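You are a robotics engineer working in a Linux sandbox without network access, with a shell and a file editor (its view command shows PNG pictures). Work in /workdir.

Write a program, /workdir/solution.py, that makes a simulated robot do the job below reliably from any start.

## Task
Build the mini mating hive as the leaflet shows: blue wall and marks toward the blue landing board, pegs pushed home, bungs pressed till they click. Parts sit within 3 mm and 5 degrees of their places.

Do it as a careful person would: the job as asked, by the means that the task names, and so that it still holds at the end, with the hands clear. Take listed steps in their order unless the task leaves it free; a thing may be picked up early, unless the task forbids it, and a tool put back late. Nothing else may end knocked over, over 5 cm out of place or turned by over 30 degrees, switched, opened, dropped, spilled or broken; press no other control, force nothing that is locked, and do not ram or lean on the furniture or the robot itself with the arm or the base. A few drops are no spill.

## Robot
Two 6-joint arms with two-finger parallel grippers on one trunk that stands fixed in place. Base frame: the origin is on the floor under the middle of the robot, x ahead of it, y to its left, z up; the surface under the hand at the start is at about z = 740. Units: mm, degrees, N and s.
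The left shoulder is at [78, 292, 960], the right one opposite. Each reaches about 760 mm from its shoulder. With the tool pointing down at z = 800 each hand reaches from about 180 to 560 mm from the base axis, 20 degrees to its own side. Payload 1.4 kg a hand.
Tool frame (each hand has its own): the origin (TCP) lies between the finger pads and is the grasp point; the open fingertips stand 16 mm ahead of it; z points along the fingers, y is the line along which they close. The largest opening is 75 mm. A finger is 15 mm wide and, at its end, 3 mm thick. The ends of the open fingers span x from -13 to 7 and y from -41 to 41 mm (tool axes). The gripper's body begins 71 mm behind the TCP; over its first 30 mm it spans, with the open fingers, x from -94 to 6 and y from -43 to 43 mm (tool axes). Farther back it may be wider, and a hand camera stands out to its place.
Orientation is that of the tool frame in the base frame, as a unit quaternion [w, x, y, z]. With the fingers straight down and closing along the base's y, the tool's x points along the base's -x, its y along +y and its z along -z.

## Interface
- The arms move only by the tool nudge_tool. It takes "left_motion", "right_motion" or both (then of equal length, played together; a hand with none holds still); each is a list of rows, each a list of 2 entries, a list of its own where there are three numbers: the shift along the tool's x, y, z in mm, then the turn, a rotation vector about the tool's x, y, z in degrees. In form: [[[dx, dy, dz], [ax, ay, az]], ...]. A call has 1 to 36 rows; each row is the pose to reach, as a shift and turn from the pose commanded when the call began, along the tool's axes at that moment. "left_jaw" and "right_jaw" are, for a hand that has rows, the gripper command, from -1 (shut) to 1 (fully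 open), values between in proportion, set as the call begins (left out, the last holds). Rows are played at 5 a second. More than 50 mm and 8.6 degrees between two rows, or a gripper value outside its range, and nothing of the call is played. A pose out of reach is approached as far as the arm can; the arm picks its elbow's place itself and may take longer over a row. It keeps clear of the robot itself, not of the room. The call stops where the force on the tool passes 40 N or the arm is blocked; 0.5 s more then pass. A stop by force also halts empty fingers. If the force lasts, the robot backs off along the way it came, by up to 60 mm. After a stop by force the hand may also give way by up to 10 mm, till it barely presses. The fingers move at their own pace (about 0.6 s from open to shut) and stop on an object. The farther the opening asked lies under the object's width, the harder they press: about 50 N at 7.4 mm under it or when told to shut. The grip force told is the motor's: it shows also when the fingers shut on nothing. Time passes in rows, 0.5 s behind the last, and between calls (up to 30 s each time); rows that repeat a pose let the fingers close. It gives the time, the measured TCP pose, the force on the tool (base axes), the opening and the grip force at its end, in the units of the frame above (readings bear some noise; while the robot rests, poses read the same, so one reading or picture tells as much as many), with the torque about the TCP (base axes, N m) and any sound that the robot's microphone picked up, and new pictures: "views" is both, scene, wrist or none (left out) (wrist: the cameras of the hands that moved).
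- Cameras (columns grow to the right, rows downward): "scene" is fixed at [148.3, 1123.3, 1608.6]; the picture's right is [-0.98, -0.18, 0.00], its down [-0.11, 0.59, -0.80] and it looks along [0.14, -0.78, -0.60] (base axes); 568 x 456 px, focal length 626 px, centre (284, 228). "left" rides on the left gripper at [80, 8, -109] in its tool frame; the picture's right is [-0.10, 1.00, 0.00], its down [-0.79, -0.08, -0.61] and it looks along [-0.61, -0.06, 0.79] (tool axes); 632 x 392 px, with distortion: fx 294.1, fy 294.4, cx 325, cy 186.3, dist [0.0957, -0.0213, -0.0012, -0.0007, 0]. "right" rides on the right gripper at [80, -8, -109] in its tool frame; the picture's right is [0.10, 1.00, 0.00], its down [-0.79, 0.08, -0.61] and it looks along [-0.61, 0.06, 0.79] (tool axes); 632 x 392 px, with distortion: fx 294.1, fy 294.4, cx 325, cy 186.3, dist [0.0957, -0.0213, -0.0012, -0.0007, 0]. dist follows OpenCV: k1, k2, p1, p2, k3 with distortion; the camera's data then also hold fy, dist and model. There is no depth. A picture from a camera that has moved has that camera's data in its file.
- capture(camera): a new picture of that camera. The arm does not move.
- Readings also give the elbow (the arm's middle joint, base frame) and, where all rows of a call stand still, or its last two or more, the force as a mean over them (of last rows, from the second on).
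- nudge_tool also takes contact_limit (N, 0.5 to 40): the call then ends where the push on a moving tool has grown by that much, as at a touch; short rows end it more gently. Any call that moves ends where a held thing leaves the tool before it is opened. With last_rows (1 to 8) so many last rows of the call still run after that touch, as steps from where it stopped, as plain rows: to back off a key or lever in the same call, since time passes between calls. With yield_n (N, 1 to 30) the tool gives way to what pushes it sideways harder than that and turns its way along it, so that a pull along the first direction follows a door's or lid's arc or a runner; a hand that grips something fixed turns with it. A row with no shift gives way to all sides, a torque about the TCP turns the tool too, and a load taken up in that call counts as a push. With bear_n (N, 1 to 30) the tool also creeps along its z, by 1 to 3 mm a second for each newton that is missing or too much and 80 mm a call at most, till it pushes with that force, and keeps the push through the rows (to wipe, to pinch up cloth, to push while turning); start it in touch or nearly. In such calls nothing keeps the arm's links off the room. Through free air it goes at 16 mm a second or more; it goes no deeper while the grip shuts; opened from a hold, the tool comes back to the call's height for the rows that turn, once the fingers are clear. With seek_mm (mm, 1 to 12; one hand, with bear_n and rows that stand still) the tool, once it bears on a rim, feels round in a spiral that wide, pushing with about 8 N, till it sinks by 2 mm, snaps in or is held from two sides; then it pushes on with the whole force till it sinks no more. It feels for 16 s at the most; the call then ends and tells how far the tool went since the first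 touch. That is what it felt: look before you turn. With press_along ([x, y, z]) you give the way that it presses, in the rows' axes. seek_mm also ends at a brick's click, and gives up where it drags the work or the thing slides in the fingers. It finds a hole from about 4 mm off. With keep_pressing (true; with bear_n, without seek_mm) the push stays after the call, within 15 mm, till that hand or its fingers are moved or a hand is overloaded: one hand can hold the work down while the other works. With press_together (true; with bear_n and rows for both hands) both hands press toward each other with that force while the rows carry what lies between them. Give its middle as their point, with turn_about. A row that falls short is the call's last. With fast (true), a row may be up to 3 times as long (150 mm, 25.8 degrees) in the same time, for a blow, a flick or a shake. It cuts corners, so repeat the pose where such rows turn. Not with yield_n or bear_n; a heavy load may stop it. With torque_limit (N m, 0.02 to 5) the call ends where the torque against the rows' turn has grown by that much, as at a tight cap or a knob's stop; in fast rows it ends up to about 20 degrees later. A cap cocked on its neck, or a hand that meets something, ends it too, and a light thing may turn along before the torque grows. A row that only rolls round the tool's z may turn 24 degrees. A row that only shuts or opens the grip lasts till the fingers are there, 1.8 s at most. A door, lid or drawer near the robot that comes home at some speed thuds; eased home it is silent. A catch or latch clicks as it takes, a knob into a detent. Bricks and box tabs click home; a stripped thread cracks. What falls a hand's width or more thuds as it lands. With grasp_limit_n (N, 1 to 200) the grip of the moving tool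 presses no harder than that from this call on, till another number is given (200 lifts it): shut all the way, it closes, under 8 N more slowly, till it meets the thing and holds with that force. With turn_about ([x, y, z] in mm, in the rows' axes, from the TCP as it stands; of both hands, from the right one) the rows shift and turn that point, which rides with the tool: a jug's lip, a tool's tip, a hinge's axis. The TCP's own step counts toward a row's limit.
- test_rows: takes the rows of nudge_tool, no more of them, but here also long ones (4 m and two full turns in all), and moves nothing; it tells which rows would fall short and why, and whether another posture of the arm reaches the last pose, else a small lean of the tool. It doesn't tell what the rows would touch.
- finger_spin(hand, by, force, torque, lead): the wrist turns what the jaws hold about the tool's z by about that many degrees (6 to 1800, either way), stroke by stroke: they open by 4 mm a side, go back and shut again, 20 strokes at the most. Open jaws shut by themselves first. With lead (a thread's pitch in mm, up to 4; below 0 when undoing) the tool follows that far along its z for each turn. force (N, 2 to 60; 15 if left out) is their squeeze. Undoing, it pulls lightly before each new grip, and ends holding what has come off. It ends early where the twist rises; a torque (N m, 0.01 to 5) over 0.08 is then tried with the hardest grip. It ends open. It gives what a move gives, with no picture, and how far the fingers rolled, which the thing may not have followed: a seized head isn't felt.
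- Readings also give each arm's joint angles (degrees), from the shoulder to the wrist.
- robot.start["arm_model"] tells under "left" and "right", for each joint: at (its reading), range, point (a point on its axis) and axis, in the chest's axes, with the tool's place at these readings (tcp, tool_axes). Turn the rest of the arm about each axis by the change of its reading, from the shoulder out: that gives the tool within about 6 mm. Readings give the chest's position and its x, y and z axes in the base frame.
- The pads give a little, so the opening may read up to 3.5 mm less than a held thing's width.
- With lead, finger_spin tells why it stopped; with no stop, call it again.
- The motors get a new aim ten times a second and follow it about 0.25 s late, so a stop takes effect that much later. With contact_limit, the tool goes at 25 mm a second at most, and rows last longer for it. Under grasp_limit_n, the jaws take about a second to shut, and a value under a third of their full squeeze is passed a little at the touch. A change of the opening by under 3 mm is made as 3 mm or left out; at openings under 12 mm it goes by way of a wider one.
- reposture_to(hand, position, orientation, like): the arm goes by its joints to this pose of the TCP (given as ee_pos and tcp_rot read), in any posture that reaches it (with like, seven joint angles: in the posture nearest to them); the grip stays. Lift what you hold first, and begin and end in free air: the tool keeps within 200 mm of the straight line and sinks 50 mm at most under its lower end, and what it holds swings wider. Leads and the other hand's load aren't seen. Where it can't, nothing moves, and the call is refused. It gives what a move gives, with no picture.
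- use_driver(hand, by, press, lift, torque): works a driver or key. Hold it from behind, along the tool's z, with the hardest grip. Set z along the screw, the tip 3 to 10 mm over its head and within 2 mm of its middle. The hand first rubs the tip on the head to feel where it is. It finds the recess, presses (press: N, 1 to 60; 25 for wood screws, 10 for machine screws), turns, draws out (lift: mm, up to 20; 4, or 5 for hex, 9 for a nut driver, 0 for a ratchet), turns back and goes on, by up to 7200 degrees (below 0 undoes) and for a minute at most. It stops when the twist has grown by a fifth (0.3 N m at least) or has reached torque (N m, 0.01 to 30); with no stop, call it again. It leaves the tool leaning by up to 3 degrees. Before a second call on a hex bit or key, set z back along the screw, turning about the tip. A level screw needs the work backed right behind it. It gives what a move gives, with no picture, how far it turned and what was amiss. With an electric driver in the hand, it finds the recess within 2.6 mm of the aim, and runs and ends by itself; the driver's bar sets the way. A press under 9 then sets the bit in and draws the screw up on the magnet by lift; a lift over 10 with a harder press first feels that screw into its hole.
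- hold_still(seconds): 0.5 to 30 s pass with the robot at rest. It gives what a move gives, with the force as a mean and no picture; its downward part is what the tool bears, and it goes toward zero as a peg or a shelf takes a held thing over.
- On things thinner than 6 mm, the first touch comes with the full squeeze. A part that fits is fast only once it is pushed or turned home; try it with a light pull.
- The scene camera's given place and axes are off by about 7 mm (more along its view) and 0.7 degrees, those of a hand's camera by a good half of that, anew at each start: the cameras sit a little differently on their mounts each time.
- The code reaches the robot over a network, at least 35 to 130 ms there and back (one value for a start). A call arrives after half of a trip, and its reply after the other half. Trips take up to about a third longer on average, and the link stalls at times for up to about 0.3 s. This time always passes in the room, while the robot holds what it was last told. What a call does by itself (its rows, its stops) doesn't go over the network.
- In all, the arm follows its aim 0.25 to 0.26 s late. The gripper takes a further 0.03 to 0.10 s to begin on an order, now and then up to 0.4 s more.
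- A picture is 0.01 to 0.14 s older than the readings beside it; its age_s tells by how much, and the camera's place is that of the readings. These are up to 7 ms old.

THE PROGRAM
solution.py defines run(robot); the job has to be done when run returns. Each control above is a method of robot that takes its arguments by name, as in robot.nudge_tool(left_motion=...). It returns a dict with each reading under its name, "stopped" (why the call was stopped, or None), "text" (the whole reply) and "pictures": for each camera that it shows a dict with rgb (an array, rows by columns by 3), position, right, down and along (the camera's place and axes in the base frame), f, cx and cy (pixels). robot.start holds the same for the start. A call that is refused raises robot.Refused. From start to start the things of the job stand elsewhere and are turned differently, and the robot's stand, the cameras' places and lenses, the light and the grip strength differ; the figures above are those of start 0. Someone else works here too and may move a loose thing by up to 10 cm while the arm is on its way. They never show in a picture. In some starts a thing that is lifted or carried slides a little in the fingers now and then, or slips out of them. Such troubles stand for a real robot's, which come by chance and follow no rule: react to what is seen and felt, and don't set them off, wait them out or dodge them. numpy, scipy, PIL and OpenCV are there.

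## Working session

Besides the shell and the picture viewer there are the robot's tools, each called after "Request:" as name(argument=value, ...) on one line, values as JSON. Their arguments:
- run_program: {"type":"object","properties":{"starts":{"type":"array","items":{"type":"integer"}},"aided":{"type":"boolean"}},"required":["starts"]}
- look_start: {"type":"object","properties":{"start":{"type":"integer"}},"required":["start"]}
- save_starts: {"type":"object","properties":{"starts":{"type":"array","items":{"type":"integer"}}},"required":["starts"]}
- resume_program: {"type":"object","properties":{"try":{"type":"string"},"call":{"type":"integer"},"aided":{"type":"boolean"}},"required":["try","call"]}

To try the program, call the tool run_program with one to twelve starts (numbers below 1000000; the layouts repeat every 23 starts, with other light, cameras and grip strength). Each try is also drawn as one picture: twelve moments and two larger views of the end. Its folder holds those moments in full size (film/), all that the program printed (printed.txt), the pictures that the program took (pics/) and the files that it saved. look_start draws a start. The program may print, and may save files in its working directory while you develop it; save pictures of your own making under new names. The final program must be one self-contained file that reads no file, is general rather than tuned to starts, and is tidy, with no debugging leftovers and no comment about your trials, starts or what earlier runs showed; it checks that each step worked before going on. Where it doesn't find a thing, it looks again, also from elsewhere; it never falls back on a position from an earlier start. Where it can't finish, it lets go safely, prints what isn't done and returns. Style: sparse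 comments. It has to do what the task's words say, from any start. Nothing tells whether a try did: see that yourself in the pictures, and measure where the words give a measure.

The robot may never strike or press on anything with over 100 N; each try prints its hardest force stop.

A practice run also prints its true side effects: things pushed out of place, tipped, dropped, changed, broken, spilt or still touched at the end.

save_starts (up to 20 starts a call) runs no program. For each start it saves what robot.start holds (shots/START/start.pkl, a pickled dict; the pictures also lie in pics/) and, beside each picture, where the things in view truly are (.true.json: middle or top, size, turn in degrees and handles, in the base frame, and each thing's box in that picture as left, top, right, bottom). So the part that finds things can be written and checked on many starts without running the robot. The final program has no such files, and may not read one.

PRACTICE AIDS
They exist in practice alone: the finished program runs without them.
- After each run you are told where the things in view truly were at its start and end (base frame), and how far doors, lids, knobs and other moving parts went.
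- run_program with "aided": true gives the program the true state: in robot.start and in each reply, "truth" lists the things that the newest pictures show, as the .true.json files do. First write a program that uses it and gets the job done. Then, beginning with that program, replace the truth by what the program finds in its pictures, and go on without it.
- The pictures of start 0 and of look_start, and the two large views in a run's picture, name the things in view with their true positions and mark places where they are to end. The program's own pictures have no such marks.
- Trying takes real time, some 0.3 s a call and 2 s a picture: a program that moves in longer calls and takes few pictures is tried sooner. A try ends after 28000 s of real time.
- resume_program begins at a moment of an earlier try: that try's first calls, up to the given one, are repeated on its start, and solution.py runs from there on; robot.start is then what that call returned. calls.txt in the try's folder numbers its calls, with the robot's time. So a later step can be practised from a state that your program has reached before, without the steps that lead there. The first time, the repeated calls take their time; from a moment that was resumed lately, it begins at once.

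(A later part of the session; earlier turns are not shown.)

```bash
cd /workdir; cat src/g_space.py src/h_hand.py
```

```text
# ---------------------------------------------------------------- room to move (boxes: their poses and half sizes)

MM_PER_DEGREE = np.array([8, 8, 7, 4, 3.5, 2.5])
LINK_BLOCKS = {1: extent(-42, 42, -45, 45, 140, 300), 2: extent(-42, 245, -42, 42, -38, 95), 3: extent(-75, 75, -42, 42, -110, 40)}
HAND_BLOCKS = np.array([extent(-97, 9, -47, 47, -104, -64), extent(-82, -6, -38, 38, -170, -104),
                        extent(-6, 62, -24, 24, -160, -104), extent(58, 104, -28, 28, -142, -90)])


def finger_blocks():
    z, back, _, outer = np.array(FINGER[::-1]).T
    cuts = [16, 11, 4, -8, -18, -28, -38, -70]
    return np.array([extent(np.interp(low, z, back), 6.5, 0, np.interp(low, z, outer), low, high) for high, low in zip(cuts, cuts[1:])])


FINGER_BLOCKS = finger_blocks()


def placed(T, blocks):
    boxes = np.repeat(T[..., None, :, :], blocks.shape[-2], -3)
    boxes[..., :3, 3] += (T[..., None, :3, :3] @ blocks[..., :3, None])[..., 0]
    return boxes, np.broadcast_to(blocks[..., 3:], boxes.shape[:-2] + (3,))


def joined(boxes):
    return np.concatenate([T for T, _ in boxes], -3), np.concatenate([half for _, half in boxes], -2)


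def hand_boxes(T, opening):
    finger = FINGER_BLOCKS + np.asarray(opening)[..., None, None] * [0, .5, 0, 0, 0, 0]
    return joined([placed(T, finger), placed(T, finger * [1, -1, 1, 1, 1, 1]), placed(T, HAND_BLOCKS)])


def arm_boxes(arm, q, opening, load=None):
    """Boxes of an arm at these motor angles; load is (shape, its pose in the tool)."""
    frames = [arm.base() @ frame for frame in links(arm.side, arm.true_angles(q, 0))]
    boxes = [hand_boxes(frames[6], opening)] + [placed(frames[k], block[None]) for k, block in LINK_BLOCKS.items()]
    return joined(boxes + ([placed(frames[6] @ load[1], load[0].blocks)] if load else []))


def separation(A, a, B, b):
    """The widest gap between pairs of boxes along any separating axis; negative where they overlap."""
    M = inv(A) @ B
    R, Q, t, i, j = M[:, :3, :3], abs(M[:, :3, :3]), M[:, :3, 3:], [1, 2, 0], [2, 0, 1]
    a, b = a[:, :, None], b[:, None, :]
    faces_a = abs(t) - a - (Q * b).sum(2, keepdims=True)
    faces_b = abs((t * R).sum(1, keepdims=True)) - b - (Q * a).sum(1, keepdims=True)
    edges = abs(t[:, j] * R[:, i] - t[:, i] * R[:, j]) - a[:, i] * Q[:, j] - a[:, j] * Q[:, i] - b[:, :, i] * Q[:, :, j] - b[:, :, j] * Q[:, :, i]
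    edges = np.where(Q < .999, edges / np.sqrt(np.maximum(1 - Q * Q, 1e-3)), -1e3)
    return np.maximum(np.maximum(faces_a, faces_b), edges).max((1, 2), initial=-1e3)


def clearance(movers, obstacles, reach=30.):
    """For each row of moving boxes the least gap to the obstacles, up to the reach."""
    (A, a), (B, b), result = movers, obstacles, np.full(len(movers[0]), float(reach))
    span = (abs(B[:, :3, :3]) @ b[..., None])[..., 0] + reach
    for first in range(0, len(A), 200):
        T, half = A[first:first + 200].reshape(-1, 4, 4), a[first:first + 200].reshape(-1, 3)
        size = (abs(T[:, :3, :3]) @ half[..., None])[..., 0]
        low, high = T[:, :3, 3] - size, T[:, :3, 3] + size
        near = np.flatnonzero(((B[:, :3, 3] + span > np.fmin.reduce(low)) & (B[:, :3, 3] - span < np.fmax.reduce(high))).all(1))
        touching = True
        for k in range(3):
            touching = touching & (B[near, k, 3] + span[near, k] > low[:, k, None]) & (B[near, k, 3] - span[near, k] < high[:, k, None])
        i, j = np.nonzero(touching)
        np.minimum.at(result, first + i // A.shape[1], separation(T[i], half[i], B[near[j]], b[near[j]]))
    return result


def strain(q):
    """How awkward a posture is; infinite where the arm cannot hold it."""
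    spare = np.minimum(q - np.maximum(Q_MIN, [-120, -45, 26, -90, 20, -120]), np.minimum(Q_MAX, [120, 120, 170, 90, 160, 120]) - q)
    cost = (np.maximum(1 - spare / [20, 20, 25, 8, 25, 15], 0) ** 2).sum(-1) + (abs(q[..., 4] - 90) / 70) ** 2
    return np.where((spare > .5).all(-1), cost, np.inf)


def find_path(side, start, goal, room):
    """Postures from start to goal between which straight moves keep clear; room gives the clearance of postures."""
    ends = np.array([start, goal])
    cramped = room(ends)

    def free(q):
        ramps = .7 * cramped - 1 + margin / 120 * cdist(q * MM_PER_DEGREE, ends * MM_PER_DEGREE)
        return room(q) >= np.minimum(ramps.min(1), margin)

    def passable(a, b):
        q = np.linspace(a, b, int(norm((a - b) * MM_PER_DEGREE) / 14) + 3)[1:-1]
        return free(q[len(q) // 6::len(q) // 3 + 1]).all() and free(q).all()

    for count, margin in ((150, 22), (400, 20), (600, 13)):
        if passable(start, goal):
            return ends
        along, size = np.clip(rng.uniform(-.5, 1.5, (count, 1)), 0, 1), rng.uniform(0, count / 250, (count, 1))
        Ts = forward(side, start + along * (goal - start))
        Ts[:, :3, 3] += rng.normal(size=(count, 3)) * 60 * size + rng.uniform(10, 180, (count, 1)) * UP
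        nodes = inverse(side, Ts) + rng.normal(size=(count, 6)) * [4, 4, 6, 14, 12, 18] * size
        nodes[:, 3] = np.minimum(nodes[:, 3], 84)
        nodes = nodes[strain(nodes) < 3]
        nodes = np.vstack([ends, nodes[free(nodes)]])
        lengths, proven = cdist(nodes * MM_PER_DEGREE, nodes * MM_PER_DEGREE) ** 1.15 + 150, set()
        for _ in range(count):
            previous, path = dijkstra(lengths, indices=0, return_predecessors=True)[1], [1]
            if previous[1] < 0:
                break
            while path[0]:
                path.insert(0, previous[path[0]])
            for a, b in zip(path, path[1:]):
                if (a, b) not in proven and not passable(nodes[a], nodes[b]):
                    lengths[a, b] = lengths[b, a] = 0
                    break
                proven.add((a, b))
            else:
                return nodes[path]
    return None


# ---------------------------------------------------------------- grasps

PAD = np.array([(x, 0, z) for z in np.arange(15, -14, -2.) for x in np.arange(5.5, -26, -2) if x > -5.8 - .75 * (16 - z)])
HAND_CORNERS = np.array([(6.5, 0, 16), (-9, 0, 16), (-97, 47, -64), (9, 47, -64), (104, 28, -90)]).T
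FINGER_PLAY, HOVER = 9.5, 55.


def backed(distance):
    return pose([0, 0, -distance])


@functools.lru_cache(None)
def grasps_of(shape):
    """Tool poses in the part's frame, with the width they pinch and a cost for how badly they hold."""
    poses, widths, costs = [], [], []
    for (axis, block), angle, flip in itertools.product(shape.grips, range(0, 360, 15), (1, -1)):
        centre, half, y = block[:3], block[3:], np.eye(3)[axis] * flip
        z = rot(np.eye(3)[axis] * angle) @ np.eye(3)[axis - 1]
        x = np.cross(y, z)
        across = abs(x) @ half
        for offset in np.linspace(-across, across, 2 * int(np.clip(across / 3.5, 2, 7)) + 1)[1:-1]:
            line = centre + offset * x + np.arange(-150, 150.)[:, None] * z
            inside = line[(abs(line - centre) <= half + .01).all(1)]
            for depth in [d for d in (4, 8, 12, 17, 25) if d < len(inside) + 6 and (d > 4 or len(inside) < 8 or half[axis] > 8)]:
                T = pose(inside[0] + (depth - 16) * z, np.c_[x, y, z])
                touch = apply(T, PAD)
                touch = touch[(abs(touch - centre) <= half + .01).all(1)]
                if len(touch) >= 7:
                    lever = norm(touch.mean(0) - shape.weight_centre)
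                    poses.append(T)
                    widths.append(2 * half[axis])
                    costs.append(14 / len(touch) + 2 / norm(touch.std(0)) + (lever / 70) ** 2 + .15 * (angle % 90 > 0))
    poses, widths, costs = np.array(poses), np.array(widths), np.array(costs)
    room = np.min([clearance(hand_boxes(poses @ backed(d), widths + FINGER_PLAY), placed(np.eye(4), shape.blocks), 3) for d in (0, 15, 35)], 0)
    keep = (room > 1.2) & (costs < 5)
    return poses[keep], widths[keep], costs[keep]


def way_between(T, end):
    """The motions that take a part from a pose part of the way, and all the way, to another."""
    return np.array([blend(T, end, .4), end]) @ inv(T)


def lifting(height):
    return way_between(np.eye(4), pose(height * UP))


def reach_costs(hand, tools, widths, out):
    """The strain of holding a part with the tool at these poses, of backing off, and of taking the part along a way out."""
    x, y, z, height = (tools[..., 2, k, None] for k in range(4))
    lowest = (height + x * HAND_CORNERS[0] + z * HAND_CORNERS[2] - abs(y) * np.maximum(HAND_CORNERS[1], (widths[:, None] + FINGER_PLAY) / 2 + 3)).min(-1)
    costs, chosen = np.full(lowest.shape, np.inf), (lowest > TABLE_Z + .8) & (z[..., 0] < .5)
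    costs[chosen] = strain(hand.angles_for(tools[chosen]))
    chosen = np.isfinite(costs)
    costs[chosen] += (strain(hand.angles_for(tools[chosen] @ backed(HOVER))) + strain(hand.angles_for(out[1] @ tools[chosen]))) / 3
    return costs


def crowding(hand, tools, widths, out, obstacles):
    """A cost for how little room the hand has at these poses and on its ways to them."""
    room = np.full(len(tools), 8.)
    for moved, back, extra in ((np.eye(4), 0, 0), (np.eye(4), 18, 1), (np.eye(4), HOVER, 6), (out[0], 0, 1), (out[1], 0, 3)):
        alive = np.flatnonzero(room > .8)
        q = hand.angles_for(moved @ tools[alive] @ backed(back))
        room[alive] = np.minimum(room[alive], clearance(arm_boxes(hand, q, widths[alive] + FINGER_PLAY), obstacles, 8 + extra) - extra)
    return np.where(room > .8, 3 / np.maximum(room, .8) - .375, np.inf)


def hold_costs(hand, Ts, poses, widths, out, obstacles, extra=0):
    """For each grasp the least cost over these alternative poses of the part, and which pose has it."""
    tools = Ts[:, None] @ poses
    costs = reach_costs(hand, tools, widths, out) + np.reshape(extra, (-1, 1))
    i, j = np.nonzero(np.isfinite(costs))
    costs[i, j] += crowding(hand, tools[i, j], widths[j], out, obstacles)
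    return costs.min(0), costs.argmin(0)

# ---------------------------------------------------------------- moving a hand

STANDOFF, SHOULDER = 4.5, np.eye(6)[1]


def eased(count):
    return (1 - np.cos(np.pi * np.arange(1, count + 1) / count)) / 2


class Trouble(Exception):
    """A step did not go as planned."""


class NoWay(Trouble):
    """An arm cannot get to a pose."""


class Mislaid(Trouble):
    def __init__(self, part):
        super().__init__(f"the {part.name} is not where it was thought to be")
        self.part = part


class Hand(ArmModel):
    """A joint slides when its command leads it by its friction, and rests when the command is on it. The friction is learnt on the way."""
    STIFFNESS = np.array([80, 80, 80, 10, 10, 10]) * RAD * 1000
    EXTRA_LAG = np.array([.1, 0, 0, .45, .4, .45])
    SCATTER = np.array([.8, .8, .8, .08, .08, .08])

    def __init__(self, world, name, robot):
        super().__init__(world, name)
        self.robot, self.load, self.width, self.adrift, self.clicked = robot, None, 0., False, False
        self.learnt, self.doubt = np.r_[np.ones(6), np.zeros(7)], np.diag(np.r_[[.13] * 6, [.06] * 6, 0] ** 2)
        world.arms.append(self)
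        self.read(robot.start)

    def read(self, reply):
        super().read(reply)
        self.reply, self.posture = reply, (self.q, self.play, self.opening)

    def take_in(self, reply):
        self.clicked |= "snap" in reply["text"] or "click" in reply["text"]
        for hand in self.world.arms:
            hand.read(reply)
            if reply["stopped"] or f"{hand.name} hand out of reach" in reply["text"]:
                hand.command, hand.adrift = hand.q, True

    @property
    def empty(self):
        return self.opening < 1.1

    def carry(self, part, width=0.):
        self.load, self.width = part, width or self.width
        self.doubt[12] = self.doubt[:, 12] = 0
        self.learnt[12] = part.shape.weight if part else 0
        self.doubt[12, 12] = (self.learnt[12] / 2) ** 2

    def boxes(self, q, opening=None):
        return arm_boxes(self, q, self.opening if opening is None else opening, self.load and (self.load.shape, self.load.local))

    def motion(self, q, points):
        """How points of the tool frame move for one degree of each joint."""
        twists, points = joint_twists(self.side, q), apply(forward(self.side, q), np.reshape(points, (-1, 3)))
        return twists[:3] + np.cross(twists[3:].T, points[:, None]).transpose(0, 2, 1) * RAD

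    def give(self, q, point, force):
        """The lead of the commands that makes a point of the tool push with this force."""
        return force @ self.motion(q, point)[0] / RAD / self.STIFFNESS

    def lead(self, q, ways):
        """The lead that slides the joints these ways, and how it depends on what is learnt."""
        lever = self.motion(q, [-44, 0, -136])[0, 2] / RAD / 1000
        friction = [.59, .04, .45, .78, .73, .88] + abs(lever) * [0, 3.8, 1.9, 4.1, 20, 0]
        weight = self.give(q, apply(self.load.local, self.load.shape.weight_centre), UP) if self.load else np.zeros(6)
        terms = np.c_[np.diag(ways * friction), np.eye(6), weight]
        return terms @ self.learnt + lever * [0, .6, .77, .65, 11, 0], terms

    def scatter(self, q):
        """Covariance of where the sliding joints end up."""
        J = np.linalg.inv(adjoint(inv(forward(self.side, q))) @ joint_twists(self.side, q)) * self.SCATTER
        return J @ J.T + .07 ** 2 * np.eye(6)

    def nudge(self, rows, opening=None, **options):
        if opening is not None:
            options[self.name + "_jaw"] = float(np.clip(opening / 37.5 - 1, -1, 1))
        options[self.name + "_motion"] = [[row[:3].tolist(), row[3:].tolist()] for row in rows]
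        self.take_in(self.robot.nudge_tool(**options))

    def send(self, commands, opening=None):
        commands = np.clip(commands, Q_MIN - .4, Q_MAX + .4)
        if not np.isfinite(commands).all():
            raise Trouble("a pose is out of reach")
        for first in range(0, len(commands), 36):
            self.regain_track()
            batch, before = commands[first:first + 36], self.command
            self.command = batch[-1]
            try:
                self.nudge([untwist(inv(forward(self.side, before)) @ T) for T in forward(self.side, batch)], None if first else opening, fast=True)
            except self.robot.Refused as reason:
                self.command, self.adrift = before, True
                raise Trouble(f"the {self.name} arm refused a move: {reason}")
            if self.reply["stopped"]:
                raise Trouble(f"the {self.name} arm {self.reply['stopped']}")
            if self.load and self.empty:
                raise Mislaid(self.load)

    def regain_track(self):
        """Rows count from the command, which a stop changes. This sets it to the present pose."""
        if self.adrift:
            position, orientation, angles = (list(self.reply[f"{self.name}_{key}"]) for key in ("ee_pos", "tcp_rot", "joint angles"))
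            with contextlib.suppress(self.robot.Refused):
                reply = self.robot.reposture_to(hand=self.name, position=position, orientation=orientation, like=angles)
                self.command, self.adrift = self.q, False
                self.take_in(reply)

    def drive(self, path, opening=None, free=False, extra=0):
        """Goes through these postures, one a row. Joints that would hardly move are left at rest."""
        path = np.vstack([self.link, path])
        if not np.isfinite(path).all():
            raise Trouble("a pose is out of reach")
        path = np.where(np.ptp(path, axis=0) > .06, path, path[0])
        steps = np.diff(np.vstack([path[0], path, path[-1]]), axis=0)
        ways = np.sign(np.where(steps[:-1] != 0, steps[:-1], steps[1:]))
        commands = path + [self.lead(q, way)[0] for q, way in zip(path, ways)] + extra
        commands[1:-1] += self.EXTRA_LAG * (steps[1:-2] + steps[2:-1]) / 2
        self.send(np.vstack([commands, commands[-1]]), opening)
        slid = (ways[-1] != 0) & (ways[-1] * (path[-1] - path[max(len(path) - 4, 0)]) > .15)
        if free and slid.any():
            H, miss = self.lead(path[-1], ways[-1])[1][slid], (path[-1] - self.link)[slid]
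            self.doubt += np.diag(np.r_[[.008] * 12, 0] ** 2)
            precision = np.linalg.inv(H @ self.doubt @ H.T + self.scatter(path[-1])[np.ix_(slid, slid)])
            surprise = miss @ precision @ miss
            gain = self.doubt @ H.T @ precision / max(1, surprise / 10) * (surprise < 40)
            self.learnt, self.doubt = self.learnt + gain @ miss, self.doubt - gain @ H @ self.doubt
            self.adrift |= bool(surprise > 60)
            if surprise > 40: say("   surprise", round(surprise), miss.round(1), slid * 1)  #dev

    def follow(self, path, opening=None):
        rows = []
        for a, b in zip(path, path[1:]):
            shift, turn = gap(forward(self.side, a), forward(self.side, b))
            rows += [a + (b - a) * share for share in eased(int(max(shift / 40, turn / 9, abs(b - a).max() / 8)) + 3)]
        self.drive(rows, opening)

    def line(self, start, T):
        """Postures that take the tool straight from a posture to a pose."""
        begin = self.tool_at(start)
        shift, turn = gap(begin, T)
        shares = eased(int(np.sqrt(max(shift, 3 * turn))) + 1)
        path = self.angles_for(np.array([blend(begin, T, share) for share in shares]))
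        return path + np.outer(1 - shares, start - self.angles_for(begin))

    def glide(self, T, opening=None, free=True):
        self.drive(self.line(self.link, T), opening, free)

    def aim(self, points, goals, axes, slack, usual, beyond):
        """Trims the arm until the shoulder alone would lower points of the tool to their goals. Gives its step to there and beyond."""
        for tries in range(9):
            A, b = axes @ self.motion(self.link, points), (goals - apply(self.T, points)) @ axes.T
            rate, height = A[:, 2].mean(0), -b[:, 2].mean()
            rise = SHOULDER / rate[1]
            A, b = (A - (A @ rise)[..., None] * rate) / slack[:, None], (b + height * A @ rise) / slack
            say("      aim", abs(b).max(0).round(1), round(height, 1), (usual - self.link + height * rise).round(1))  #dev
            if abs(b).max() < 1 + max(tries - 4, 0) / 4 or tries == 8:
                return -(height + beyond) * rise
            change = self.best_trim(A.reshape(-1, 6) / np.sqrt(len(b)), b.ravel() / np.sqrt(len(b)), usual - self.link)
            if not STANDOFF - 1.5 < height + rate @ change < STANDOFF + 2.5:
                change += rise * (STANDOFF - height - rate @ change)
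            self.drive([self.link + .7 * change, self.link + change], free=True)

    def best_trim(self, A, b, stray):
        """The change of a few joints that best solves A @ change = b, as each joint that moves adds its scatter."""
        options, scatter = [], self.scatter(self.link)
        for chosen in map(np.array, itertools.product((False, True), repeat=6)):
            if chosen.any() and not chosen[1]:
                B = A * chosen
                change = np.linalg.solve(B.T @ B + np.eye(6) / 2, B.T @ b + stray * chosen / 2)
                cost = norm(b - B @ change) ** 2 + (np.trace(B @ scatter @ B.T) + norm(stray - change) ** 2) / 2
                options.append((cost + 9 * (abs(change[chosen]).min() < .07), change))
        return min(options, key=lambda option: option[0])[1]

    def swing(self, q, point, shift):
        """The turn of shoulder and wrist that shifts a point of the tool."""
        return np.linalg.solve(self.motion(q, point)[0][:, [1, 3, 4]], shift) @ np.eye(6)[[1, 3, 4]]

    def rises(self, q, point, way):
        """1 if swinging the wrist along this way lifts a point of the tool, -1 if it lowers it."""
        return 1 if self.swing(q, point, way)[1] > 0 else -1

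    def bear(self, point, force, shift=np.zeros(3)):
        """Pushes with a point of the tool while shoulder and wrist shift it a little."""
        q, step = self.link, self.swing(self.link, point, shift)
        ways = np.sign(step + SHOULDER * .03)
        command = q + step + self.lead(q, ways)[0] + self.give(q, point, force)
        self.send(self.command + np.outer([.25, .45, .6, .75, .9, 1, 1], command - self.command))

    def click_home(self, point):
        """Presses down with a point of the tool, harder and harder, till something clicks or the wrist can do no more."""
        for force in range(4, 33, 4):
            if not self.clicked and abs(self.give(self.link, point, force * UP)).max() < 11.5:
                self.bear(point, -force * UP)
                say("   pressed", force, self.T[2, 3].round(1), self.reply[self.name + "_wrist_force"], self.clicked)  #dev

    def set_jaw(self, opening, **options):
        self.nudge([np.zeros(6)], opening, **options)

    def relax(self):
        self.send([self.link + self.lead(self.link, np.zeros(6))[0]])
```

```bash
cd /workdir; cat src/j_route.py
```

```text
# ---------------------------------------------------------------- choosing how a part gets to its seat

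# pose: in the floor's frame; gates: distances from it at which the part can catch; slack: how far it may be off there, along and across the hive;
# hosts: the parts it fits into; shy, dip: how short and how tilted a snug part lands; way: the way out;
# drops: heights from which it slides home; hover: where it waits, if not on its way out; tilt: its dip across the hive while it is high up
Seat = collections.namedtuple("Seat", "name pose gates slack hosts shy dip way drops hover tilt",
                              defaults=((), (1.5, 1.5), (), (0, 0), (0, 0), UP, (0,), (), 0))
SIDES, ENDS = ("long wall",), ("blue wall", "green wall")
SEATS = [Seat("screen", pose([-24, 0, 10]), [5], (1, 1), shy=(2.5, 2.5), dip=(2.5, 3.5)),
         *[Seat("long wall", pose([0, y, 1]), [14], (1.5, .5), shy=(0, 1.5), dip=(0, 4)) for y in (60, -60)],
         Seat("blue wall", pose([-102.5, 0, 15], rz(-90)), [100, 50], (1.6, 1.3), SIDES),
         Seat("green wall", pose([102.5, 0, 15], rz(90)), [100, 50], (1.6, 1.3), SIDES),
         Seat("partition", pose([54.5, 0, 15], rz(90)), [100, 50], (1.6, 1.3), SIDES),
         Seat("cup", pose([78.5, 0, 10], rz(90)), [128, 105, 5], (1.2, 1.1), hover=(0, 0, 150), tilt=-14),
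         Seat("ladder", pose([78.5, 0, 13.5], rz(90)), [126, 95], (.9, 1.2), ("cup",)),
         *[Seat("frame", pose([x, 0, 38.5], rz(90)), [78, 13], (1.3, 1), SIDES) for x in NOTCHES],
         Seat("yellow slide", pose([-107.5, 0, 15], rz(-90)), [50], (.6, 2), ENDS[:1], drops=(0, 14, 28), hover=(-13, 0, 66)),
         Seat("white slide", pose([107.5, 0, 15], rz(90)), [50], (.6, 2), ENDS[1:], drops=(0, 14, 28), hover=(13, 0, 66)),
         Seat("cover", pose([0, 0, 115]), [23], (1, 1.5), ENDS, (1.8, 0), (-.6, 0)),
         Seat("lid", pose([0, 0, 118]), [20], (1, 1), ENDS, (1.8, 0), (-.6, 0)),
         *[Seat("peg", pose([105 * s, 0, 123], rz(90 + 90 * s)), [23.5], (1, 1.2), (end,), way=np.array([s, 0, 0])) for s, end in zip((-1, 1), ENDS)],
         *[Seat("bung", pose([x, y, 138]), [12], (1.1, 1.1), ("cover",)) for x, y in COLLARS]]
Grasp = collections.namedtuple("Grasp", "pose width lean", defaults=(0,))
Move = collections.namedtuple("Move", "cost grasp kind details", defaults=(np.inf, None, None, None))
DETOUR = 6.


def cheapest(moves):
    return min([Move(), *moves], key=lambda move: move.cost)


def leaning(angle):
    """A far part is pinched with the hand leaning out; it swings square in the fingers once it is free."""
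    return pose([0, 0, 10], rx(angle)) @ pose([0, 0, -10])


def draw(costs, count, replace=False):
    """Indices of cheap entries, with some dearer ones among them."""
    if replace:
        chance = np.exp(costs.min() - costs)
        return rng.choice(len(costs), count, p=chance / chance.sum())
    return np.argsort(costs + rng.uniform(0, 2, len(costs)))[:min(count, np.isfinite(costs).sum())]


def way_out(shape, T, way, obstacles):
    """The shift that takes a part at this pose clear of its surroundings."""
    shifts = np.arange(20, 160, 5.)[:, None] * way + 15 * UP * (1 - way[2])
    return shifts[np.argmax(clearance(placed(np.array([pose(shift) @ T for shift in shifts]), shape.blocks), obstacles, 12) > 11)]


def hover_shift(shape, base, seat, obstacles):
    return base[:3, :3] @ seat.hover if seat.hover else way_out(shape, base @ seat.pose, base[:3, :3] @ seat.way, obstacles)


@functools.lru_cache(None)
def meeting_poses(hand):
    Ts = np.tile(np.eye(4), (6000, 1, 1))
    Ts[:, :3, 3] = rng.uniform([270, -200, 880], [460, 200, 1010], (len(Ts), 3))
    Ts[:, :3, :3] = Rotation.from_euler("ZYZ", rng.uniform([-130, 80, -180], [130, 180, 180], (len(Ts), 3)), degrees=True).as_matrix()
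    return Ts[strain(hand.angles_for(Ts)) < 1.5]


class Planner:
    """Weighs three moves for a held part: to its seat, to the other hand, or down on the table for a new grasp."""

    def __init__(self, site, part, seat, unfilled):
        self.site, self.part, self.shape, floor = site, part, part.shape, site.floor.T
        self.poses, self.widths, self.costs = grasps_of(part.shape)
        planned = [placed(floor @ s.pose, site.named(s.name)[0].shape.blocks) for s in unfilled]
        self.obstacles = site.obstacles(part)
        self.at_seat = joined([self.obstacles] + planned[:[s is seat for s in unfilled].index(True)])
        self.at_end = joined([self.obstacles] + planned)
        self.endings = list(itertools.product(seat.drops, part.shape.turns))
        self.goals = np.array([floor @ pose(seat.way * drop) @ seat.pose @ turn for drop, turn in self.endings])
        home, tilt = floor @ seat.pose, floor[:3, :3] @ [-seat.tilt, 0, 0]
        self.out = way_between(home, pose(home[:3, 3] + hover_shift(part.shape, floor, seat, self.at_seat), rot(tilt) @ home[:3, :3]))
        self.seating = {hand: self.costs + self.seat_costs(hand, self.poses, self.widths)[0] for hand in site.hands}

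    def seat_costs(self, hand, poses, widths):
        costs, endings = hold_costs(hand, self.goals, poses, widths, self.out, self.at_seat, [drop / 14 for drop, _ in self.endings])
        slanting_press = (self.part.name == "bung") * (1 + poses[:, 2, 2])
        return costs + 6 * slanting_press, endings

    def pick_costs(self, hand, T, obstacles, lean=0, chosen=slice(None)):
        return hold_costs(hand, T @ self.shape.turns, self.poses[chosen] @ leaning(lean), self.widths[chosen] + abs(lean) / 4,
                          lifting(way_out(self.shape, T, UP, obstacles)[2]), obstacles)

    def first_move(self, aside=False):
        """The hand and the move that begins with the best grasp on the lying part."""
        best = Move()
        for lean in (0, 8, -8, 14, -14, 20, -20, 26, -26, 32, -32):
            extra = abs(lean) / 5 + 2 * bool(lean)
            if best.cost < extra + 3:
                break
            options = []
            for hand in self.site.hands:
                costs, turns = self.pick_costs(hand, self.part.T, self.obstacles, lean)
                options.append((hand, costs + extra, turns))
            for kind in ("seat", "tip")[aside:]:
                for hand, costs, turns in options:
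                    total = costs + (self.seating[hand] if kind == "seat" else self.costs + 6 * DETOUR)
                    move = Move(total.min(), total.argmin(), kind)
                    if kind == "tip" and best.cost > (costs + self.costs).min() + DETOUR + 2:
                        move = cheapest([move, self.detour(hand, self.poses, self.widths, costs + self.costs, aside)])
                    if move.cost < best.cost:
                        k = move.grasp
                        best = move._replace(grasp=Grasp(self.shape.turns[turns[k]] @ self.poses[k], self.widths[k], lean), details=hand)
        return best

    def next_move(self, hand, aside=False):
        """What a hand does best with the part as it now holds it."""
        poses, widths = inv(self.part.local)[None], np.array([hand.width])
        (cost,), (ending,) = self.seat_costs(hand, poses, widths)
        direct = Move(np.inf if aside else cost, 0, "seat", self.endings[ending])
        best = direct if direct.cost < DETOUR + 2 else cheapest([direct, self.detour(hand, poses, widths, np.zeros(1), aside)])
        return best if best.kind else self.tipping(hand)

    def detour(self, hand, poses, widths, spent, aside):
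        return cheapest([self.laying(hand, poses, widths, spent), Move() if aside else self.passing(hand, poses, widths, spent)])

    def passing(self, giver, poses, widths, spent):
        taker = self.site.other(giver)
        if not np.isfinite(spent.min() + self.seating[taker].min()):
            return Move()
        i, j, k = np.unique([draw(spent / 2, 2500, True), draw(self.seating[taker] / 2, 2500, True), rng.integers(len(self.shape.turns), size=2500)], axis=1)
        between, room = inv(poses[i]) @ self.shape.turns[k] @ self.poses[j], np.full(len(i), 8.)
        room[between[:, 2, 2] > .95 - .5 * (norm(between[:, :3, 3], axis=1) < 70)] = 0
        for width in np.unique(widths[i]):
            for giver_back, taker_back in ((0, 0), (0, 20), (20, 0), (0, HOVER), (HOVER, 0)):
                alive = np.flatnonzero((room > 2.5) & (widths[i] == width))
                room[alive] = np.minimum(room[alive], clearance(hand_boxes(between[alive] @ backed(taker_back), self.widths[j[alive]] + FINGER_PLAY),
                                                                hand_boxes(backed(giver_back), width + FINGER_PLAY), 20) - 5 * (giver_back + taker_back > 20))
        pair_costs = np.where(room > 2.5, spent[i] + self.seating[taker][j] + 8 / np.maximum(room, 1) - 1, np.inf)
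        pairs, Ts = draw(pair_costs, 50), meeting_poses(giver)
        over_hive = np.maximum(1.5 - norm(Ts[:, :2, 3] - self.site.floor.T[:2, 3], axis=1) / 150, 0)
        costs = strain(giver.angles_for(Ts)) + strain(giver.angles_for(Ts @ backed(HOVER))) / 3 + (Ts[:, 2, 3] - 880) / 150 + over_hive
        costs = costs + pair_costs[pairs, None] + reach_costs(taker, (Ts[:, None] @ between[pairs]), self.widths[j[pairs]], lifting(0)).T
        for n, m in zip(*np.unravel_index(draw(costs.ravel() * 4, 60), costs.shape)):
            p, T = pairs[n], Ts[m]
            giving = arm_boxes(giver, giver.angles_for(np.array([T, T @ backed(HOVER)])), widths[i[p]] + FINGER_PLAY)
            taking = arm_boxes(taker, taker.angles_for(np.array([T @ between[p] @ backed(d) for d in (0, HOVER)])), self.widths[j[p]] + FINGER_PLAY)
            load = placed((T @ inv(poses[i[p]]))[None], self.shape.blocks)
            links_only = [(boxes[0][0, -3:], boxes[1][0, -3:]) for boxes in (giving, taking)]
            if min(clearance(boxes, self.obstacles).min() for boxes in (giving, taking, load)) > 22 and min(
                    clearance(taking, links_only[0]).min(), clearance(giving, links_only[1]).min(), clearance(load, joined(links_only))[0]) > 12:
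                return Move(costs[n, m] + DETOUR - 1, i[p], "pass", (T, Grasp(self.shape.turns[k[p]] @ self.poses[j[p]], self.widths[j[p]])))
        return Move()

    def free_spots(self):
        """Places on the table with room for the part, each with a cost."""
        radius, outline = self.shape.radius, self.site.outline.astype(np.float32)
        spots = np.array([pose([x, y, 0]) for x in range(240, 541, 20) for y in range(-500, 501, 20)
                          if cv2.pointPolygonTest(outline, (x, y), True) > min(radius, 80) + 15])
        free = clearance(placed(spots, extent(0, 0, 0, 0, 880, TABLE_Z + 2)[None]), [part[self.at_end[0][:, 2, 3] > TABLE_Z - 20] for part in self.at_end], 150)
        merit, chosen = np.minimum(free - radius, 75) - norm(abs(spots[:, :2, 3]) - [330, 150], axis=1) / 8, []
        for k in np.argsort(-merit):
            if free[k] > min(radius, 50) + 12 and len(chosen) < 6 and all(norm(spots[k] - spots[c]) > 90 for c in chosen):
                chosen.append(k)
        return [(spots[k], (merit.max() - merit[k]) / 60) for k in chosen]

    def tipping(self, hand):
        """The last resort: the part is set on the table as low as it can be held, and may tip over there."""
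        moves, shape, local = [], self.shape, self.part.local
        for (spot, cost), yaw, pitch, roll in itertools.product(self.free_spots, range(-120, 121, 40), (0, 25, 50, 75), (-90, -45, 0, 45, 90)):
            T = pose(R=facing(yaw, pitch, roll)) @ local
            middle = apply(T, shape.weight_centre)
            height = middle[2] - apply(T, shape.vertices)[:, 2].min()
            T = spot @ pose((TABLE_Z + height) * UP - middle) @ T
            moves.append(Move(cost + height / 10, 0, "lay", T))
        tools, widths = np.reshape([move.details for move in moves], (-1, 4, 4)) @ inv(local), np.full(len(moves), hand.width)
        costs = reach_costs(hand, tools, widths, lifting(25))
        moves = [move._replace(cost=move.cost + cost) for move, cost in zip(moves, costs)]
        for move in sorted(moves, key=lambda move: move.cost)[:min(60, np.isfinite(costs).sum())]:
            roomy = clearance(placed((pose(10 * UP) @ move.details)[None], shape.blocks), self.obstacles)[0] > 5
            if roomy and crowding(hand, (move.details @ inv(local))[None], widths[:1], lifting(25), self.obstacles)[0] < np.inf:
                return move
        return Move()

    def layings(self):
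        """Poses on free parts of the table, and an estimate of the cost of going on from each."""
        shape = self.shape
        entries = [(spot @ pose(R=rz(yaw)) @ rest, 15 / tip + cost)
                   for spot, cost in self.free_spots for rest, tip in shape.rests if tip > 13 for yaw in np.arange(0, 360, 30) + rng.uniform(0, 30)]
        Ts, costs = np.reshape([T for T, _ in entries], (-1, 4, 4)), np.array([cost for _, cost in entries])
        roomy = clearance(placed(pose(10 * UP) @ Ts, shape.blocks), self.at_end) > 8
        Ts, costs, onward = Ts[roomy], costs[roomy], np.full(roomy.sum(), 3 * DETOUR)
        for hand, turn in itertools.product(self.site.hands, shape.turns[::max(len(shape.turns) // 2, 1)]):
            k = draw(self.seating[hand], 70)
            onward = np.minimum(onward, (reach_costs(hand, (Ts @ turn)[:, None] @ self.poses[k], self.widths[k], lifting(25)) + self.seating[hand][k]).min(1, initial=np.inf))
        return Ts, costs, onward

    def laying(self, hand, poses, widths, spent):
        (Ts, costs, onward), chosen, moves = self.layings, draw(spent, 50), []
        if not len(chosen) or not len(Ts):
            return Move()
        table = reach_costs(hand, Ts[:, None] @ poses[chosen], widths[chosen], lifting(25)) + spent[chosen] + costs[:, None]
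        n, k = np.unravel_index(draw(3 * (table + onward[:, None]).ravel(), 400), table.shape)
        here = table[n, k]
        k = chosen[k]
        here += crowding(hand, Ts[n] @ poses[k], widths[k], lifting(25), self.obstacles)
        order = draw(3 * (here + onward[n]), 400)
        for m in order[np.sort(np.unique(n[order], return_index=True)[1])][:10]:
            if here[m] + onward[n[m]] + DETOUR + .5 < cheapest(moves).cost:
                later = 3 * DETOUR
                for next_hand in self.site.hands:
                    some = draw(self.seating[next_hand], 150)
                    later = min(later, (self.pick_costs(next_hand, Ts[n[m]], self.at_end, 0, some)[0] + self.seating[next_hand][some]).min(initial=np.inf))
                moves.append(Move(here[m] + later + DETOUR, k[m], "lay", Ts[n[m]]))
        return cheapest(moves)
```

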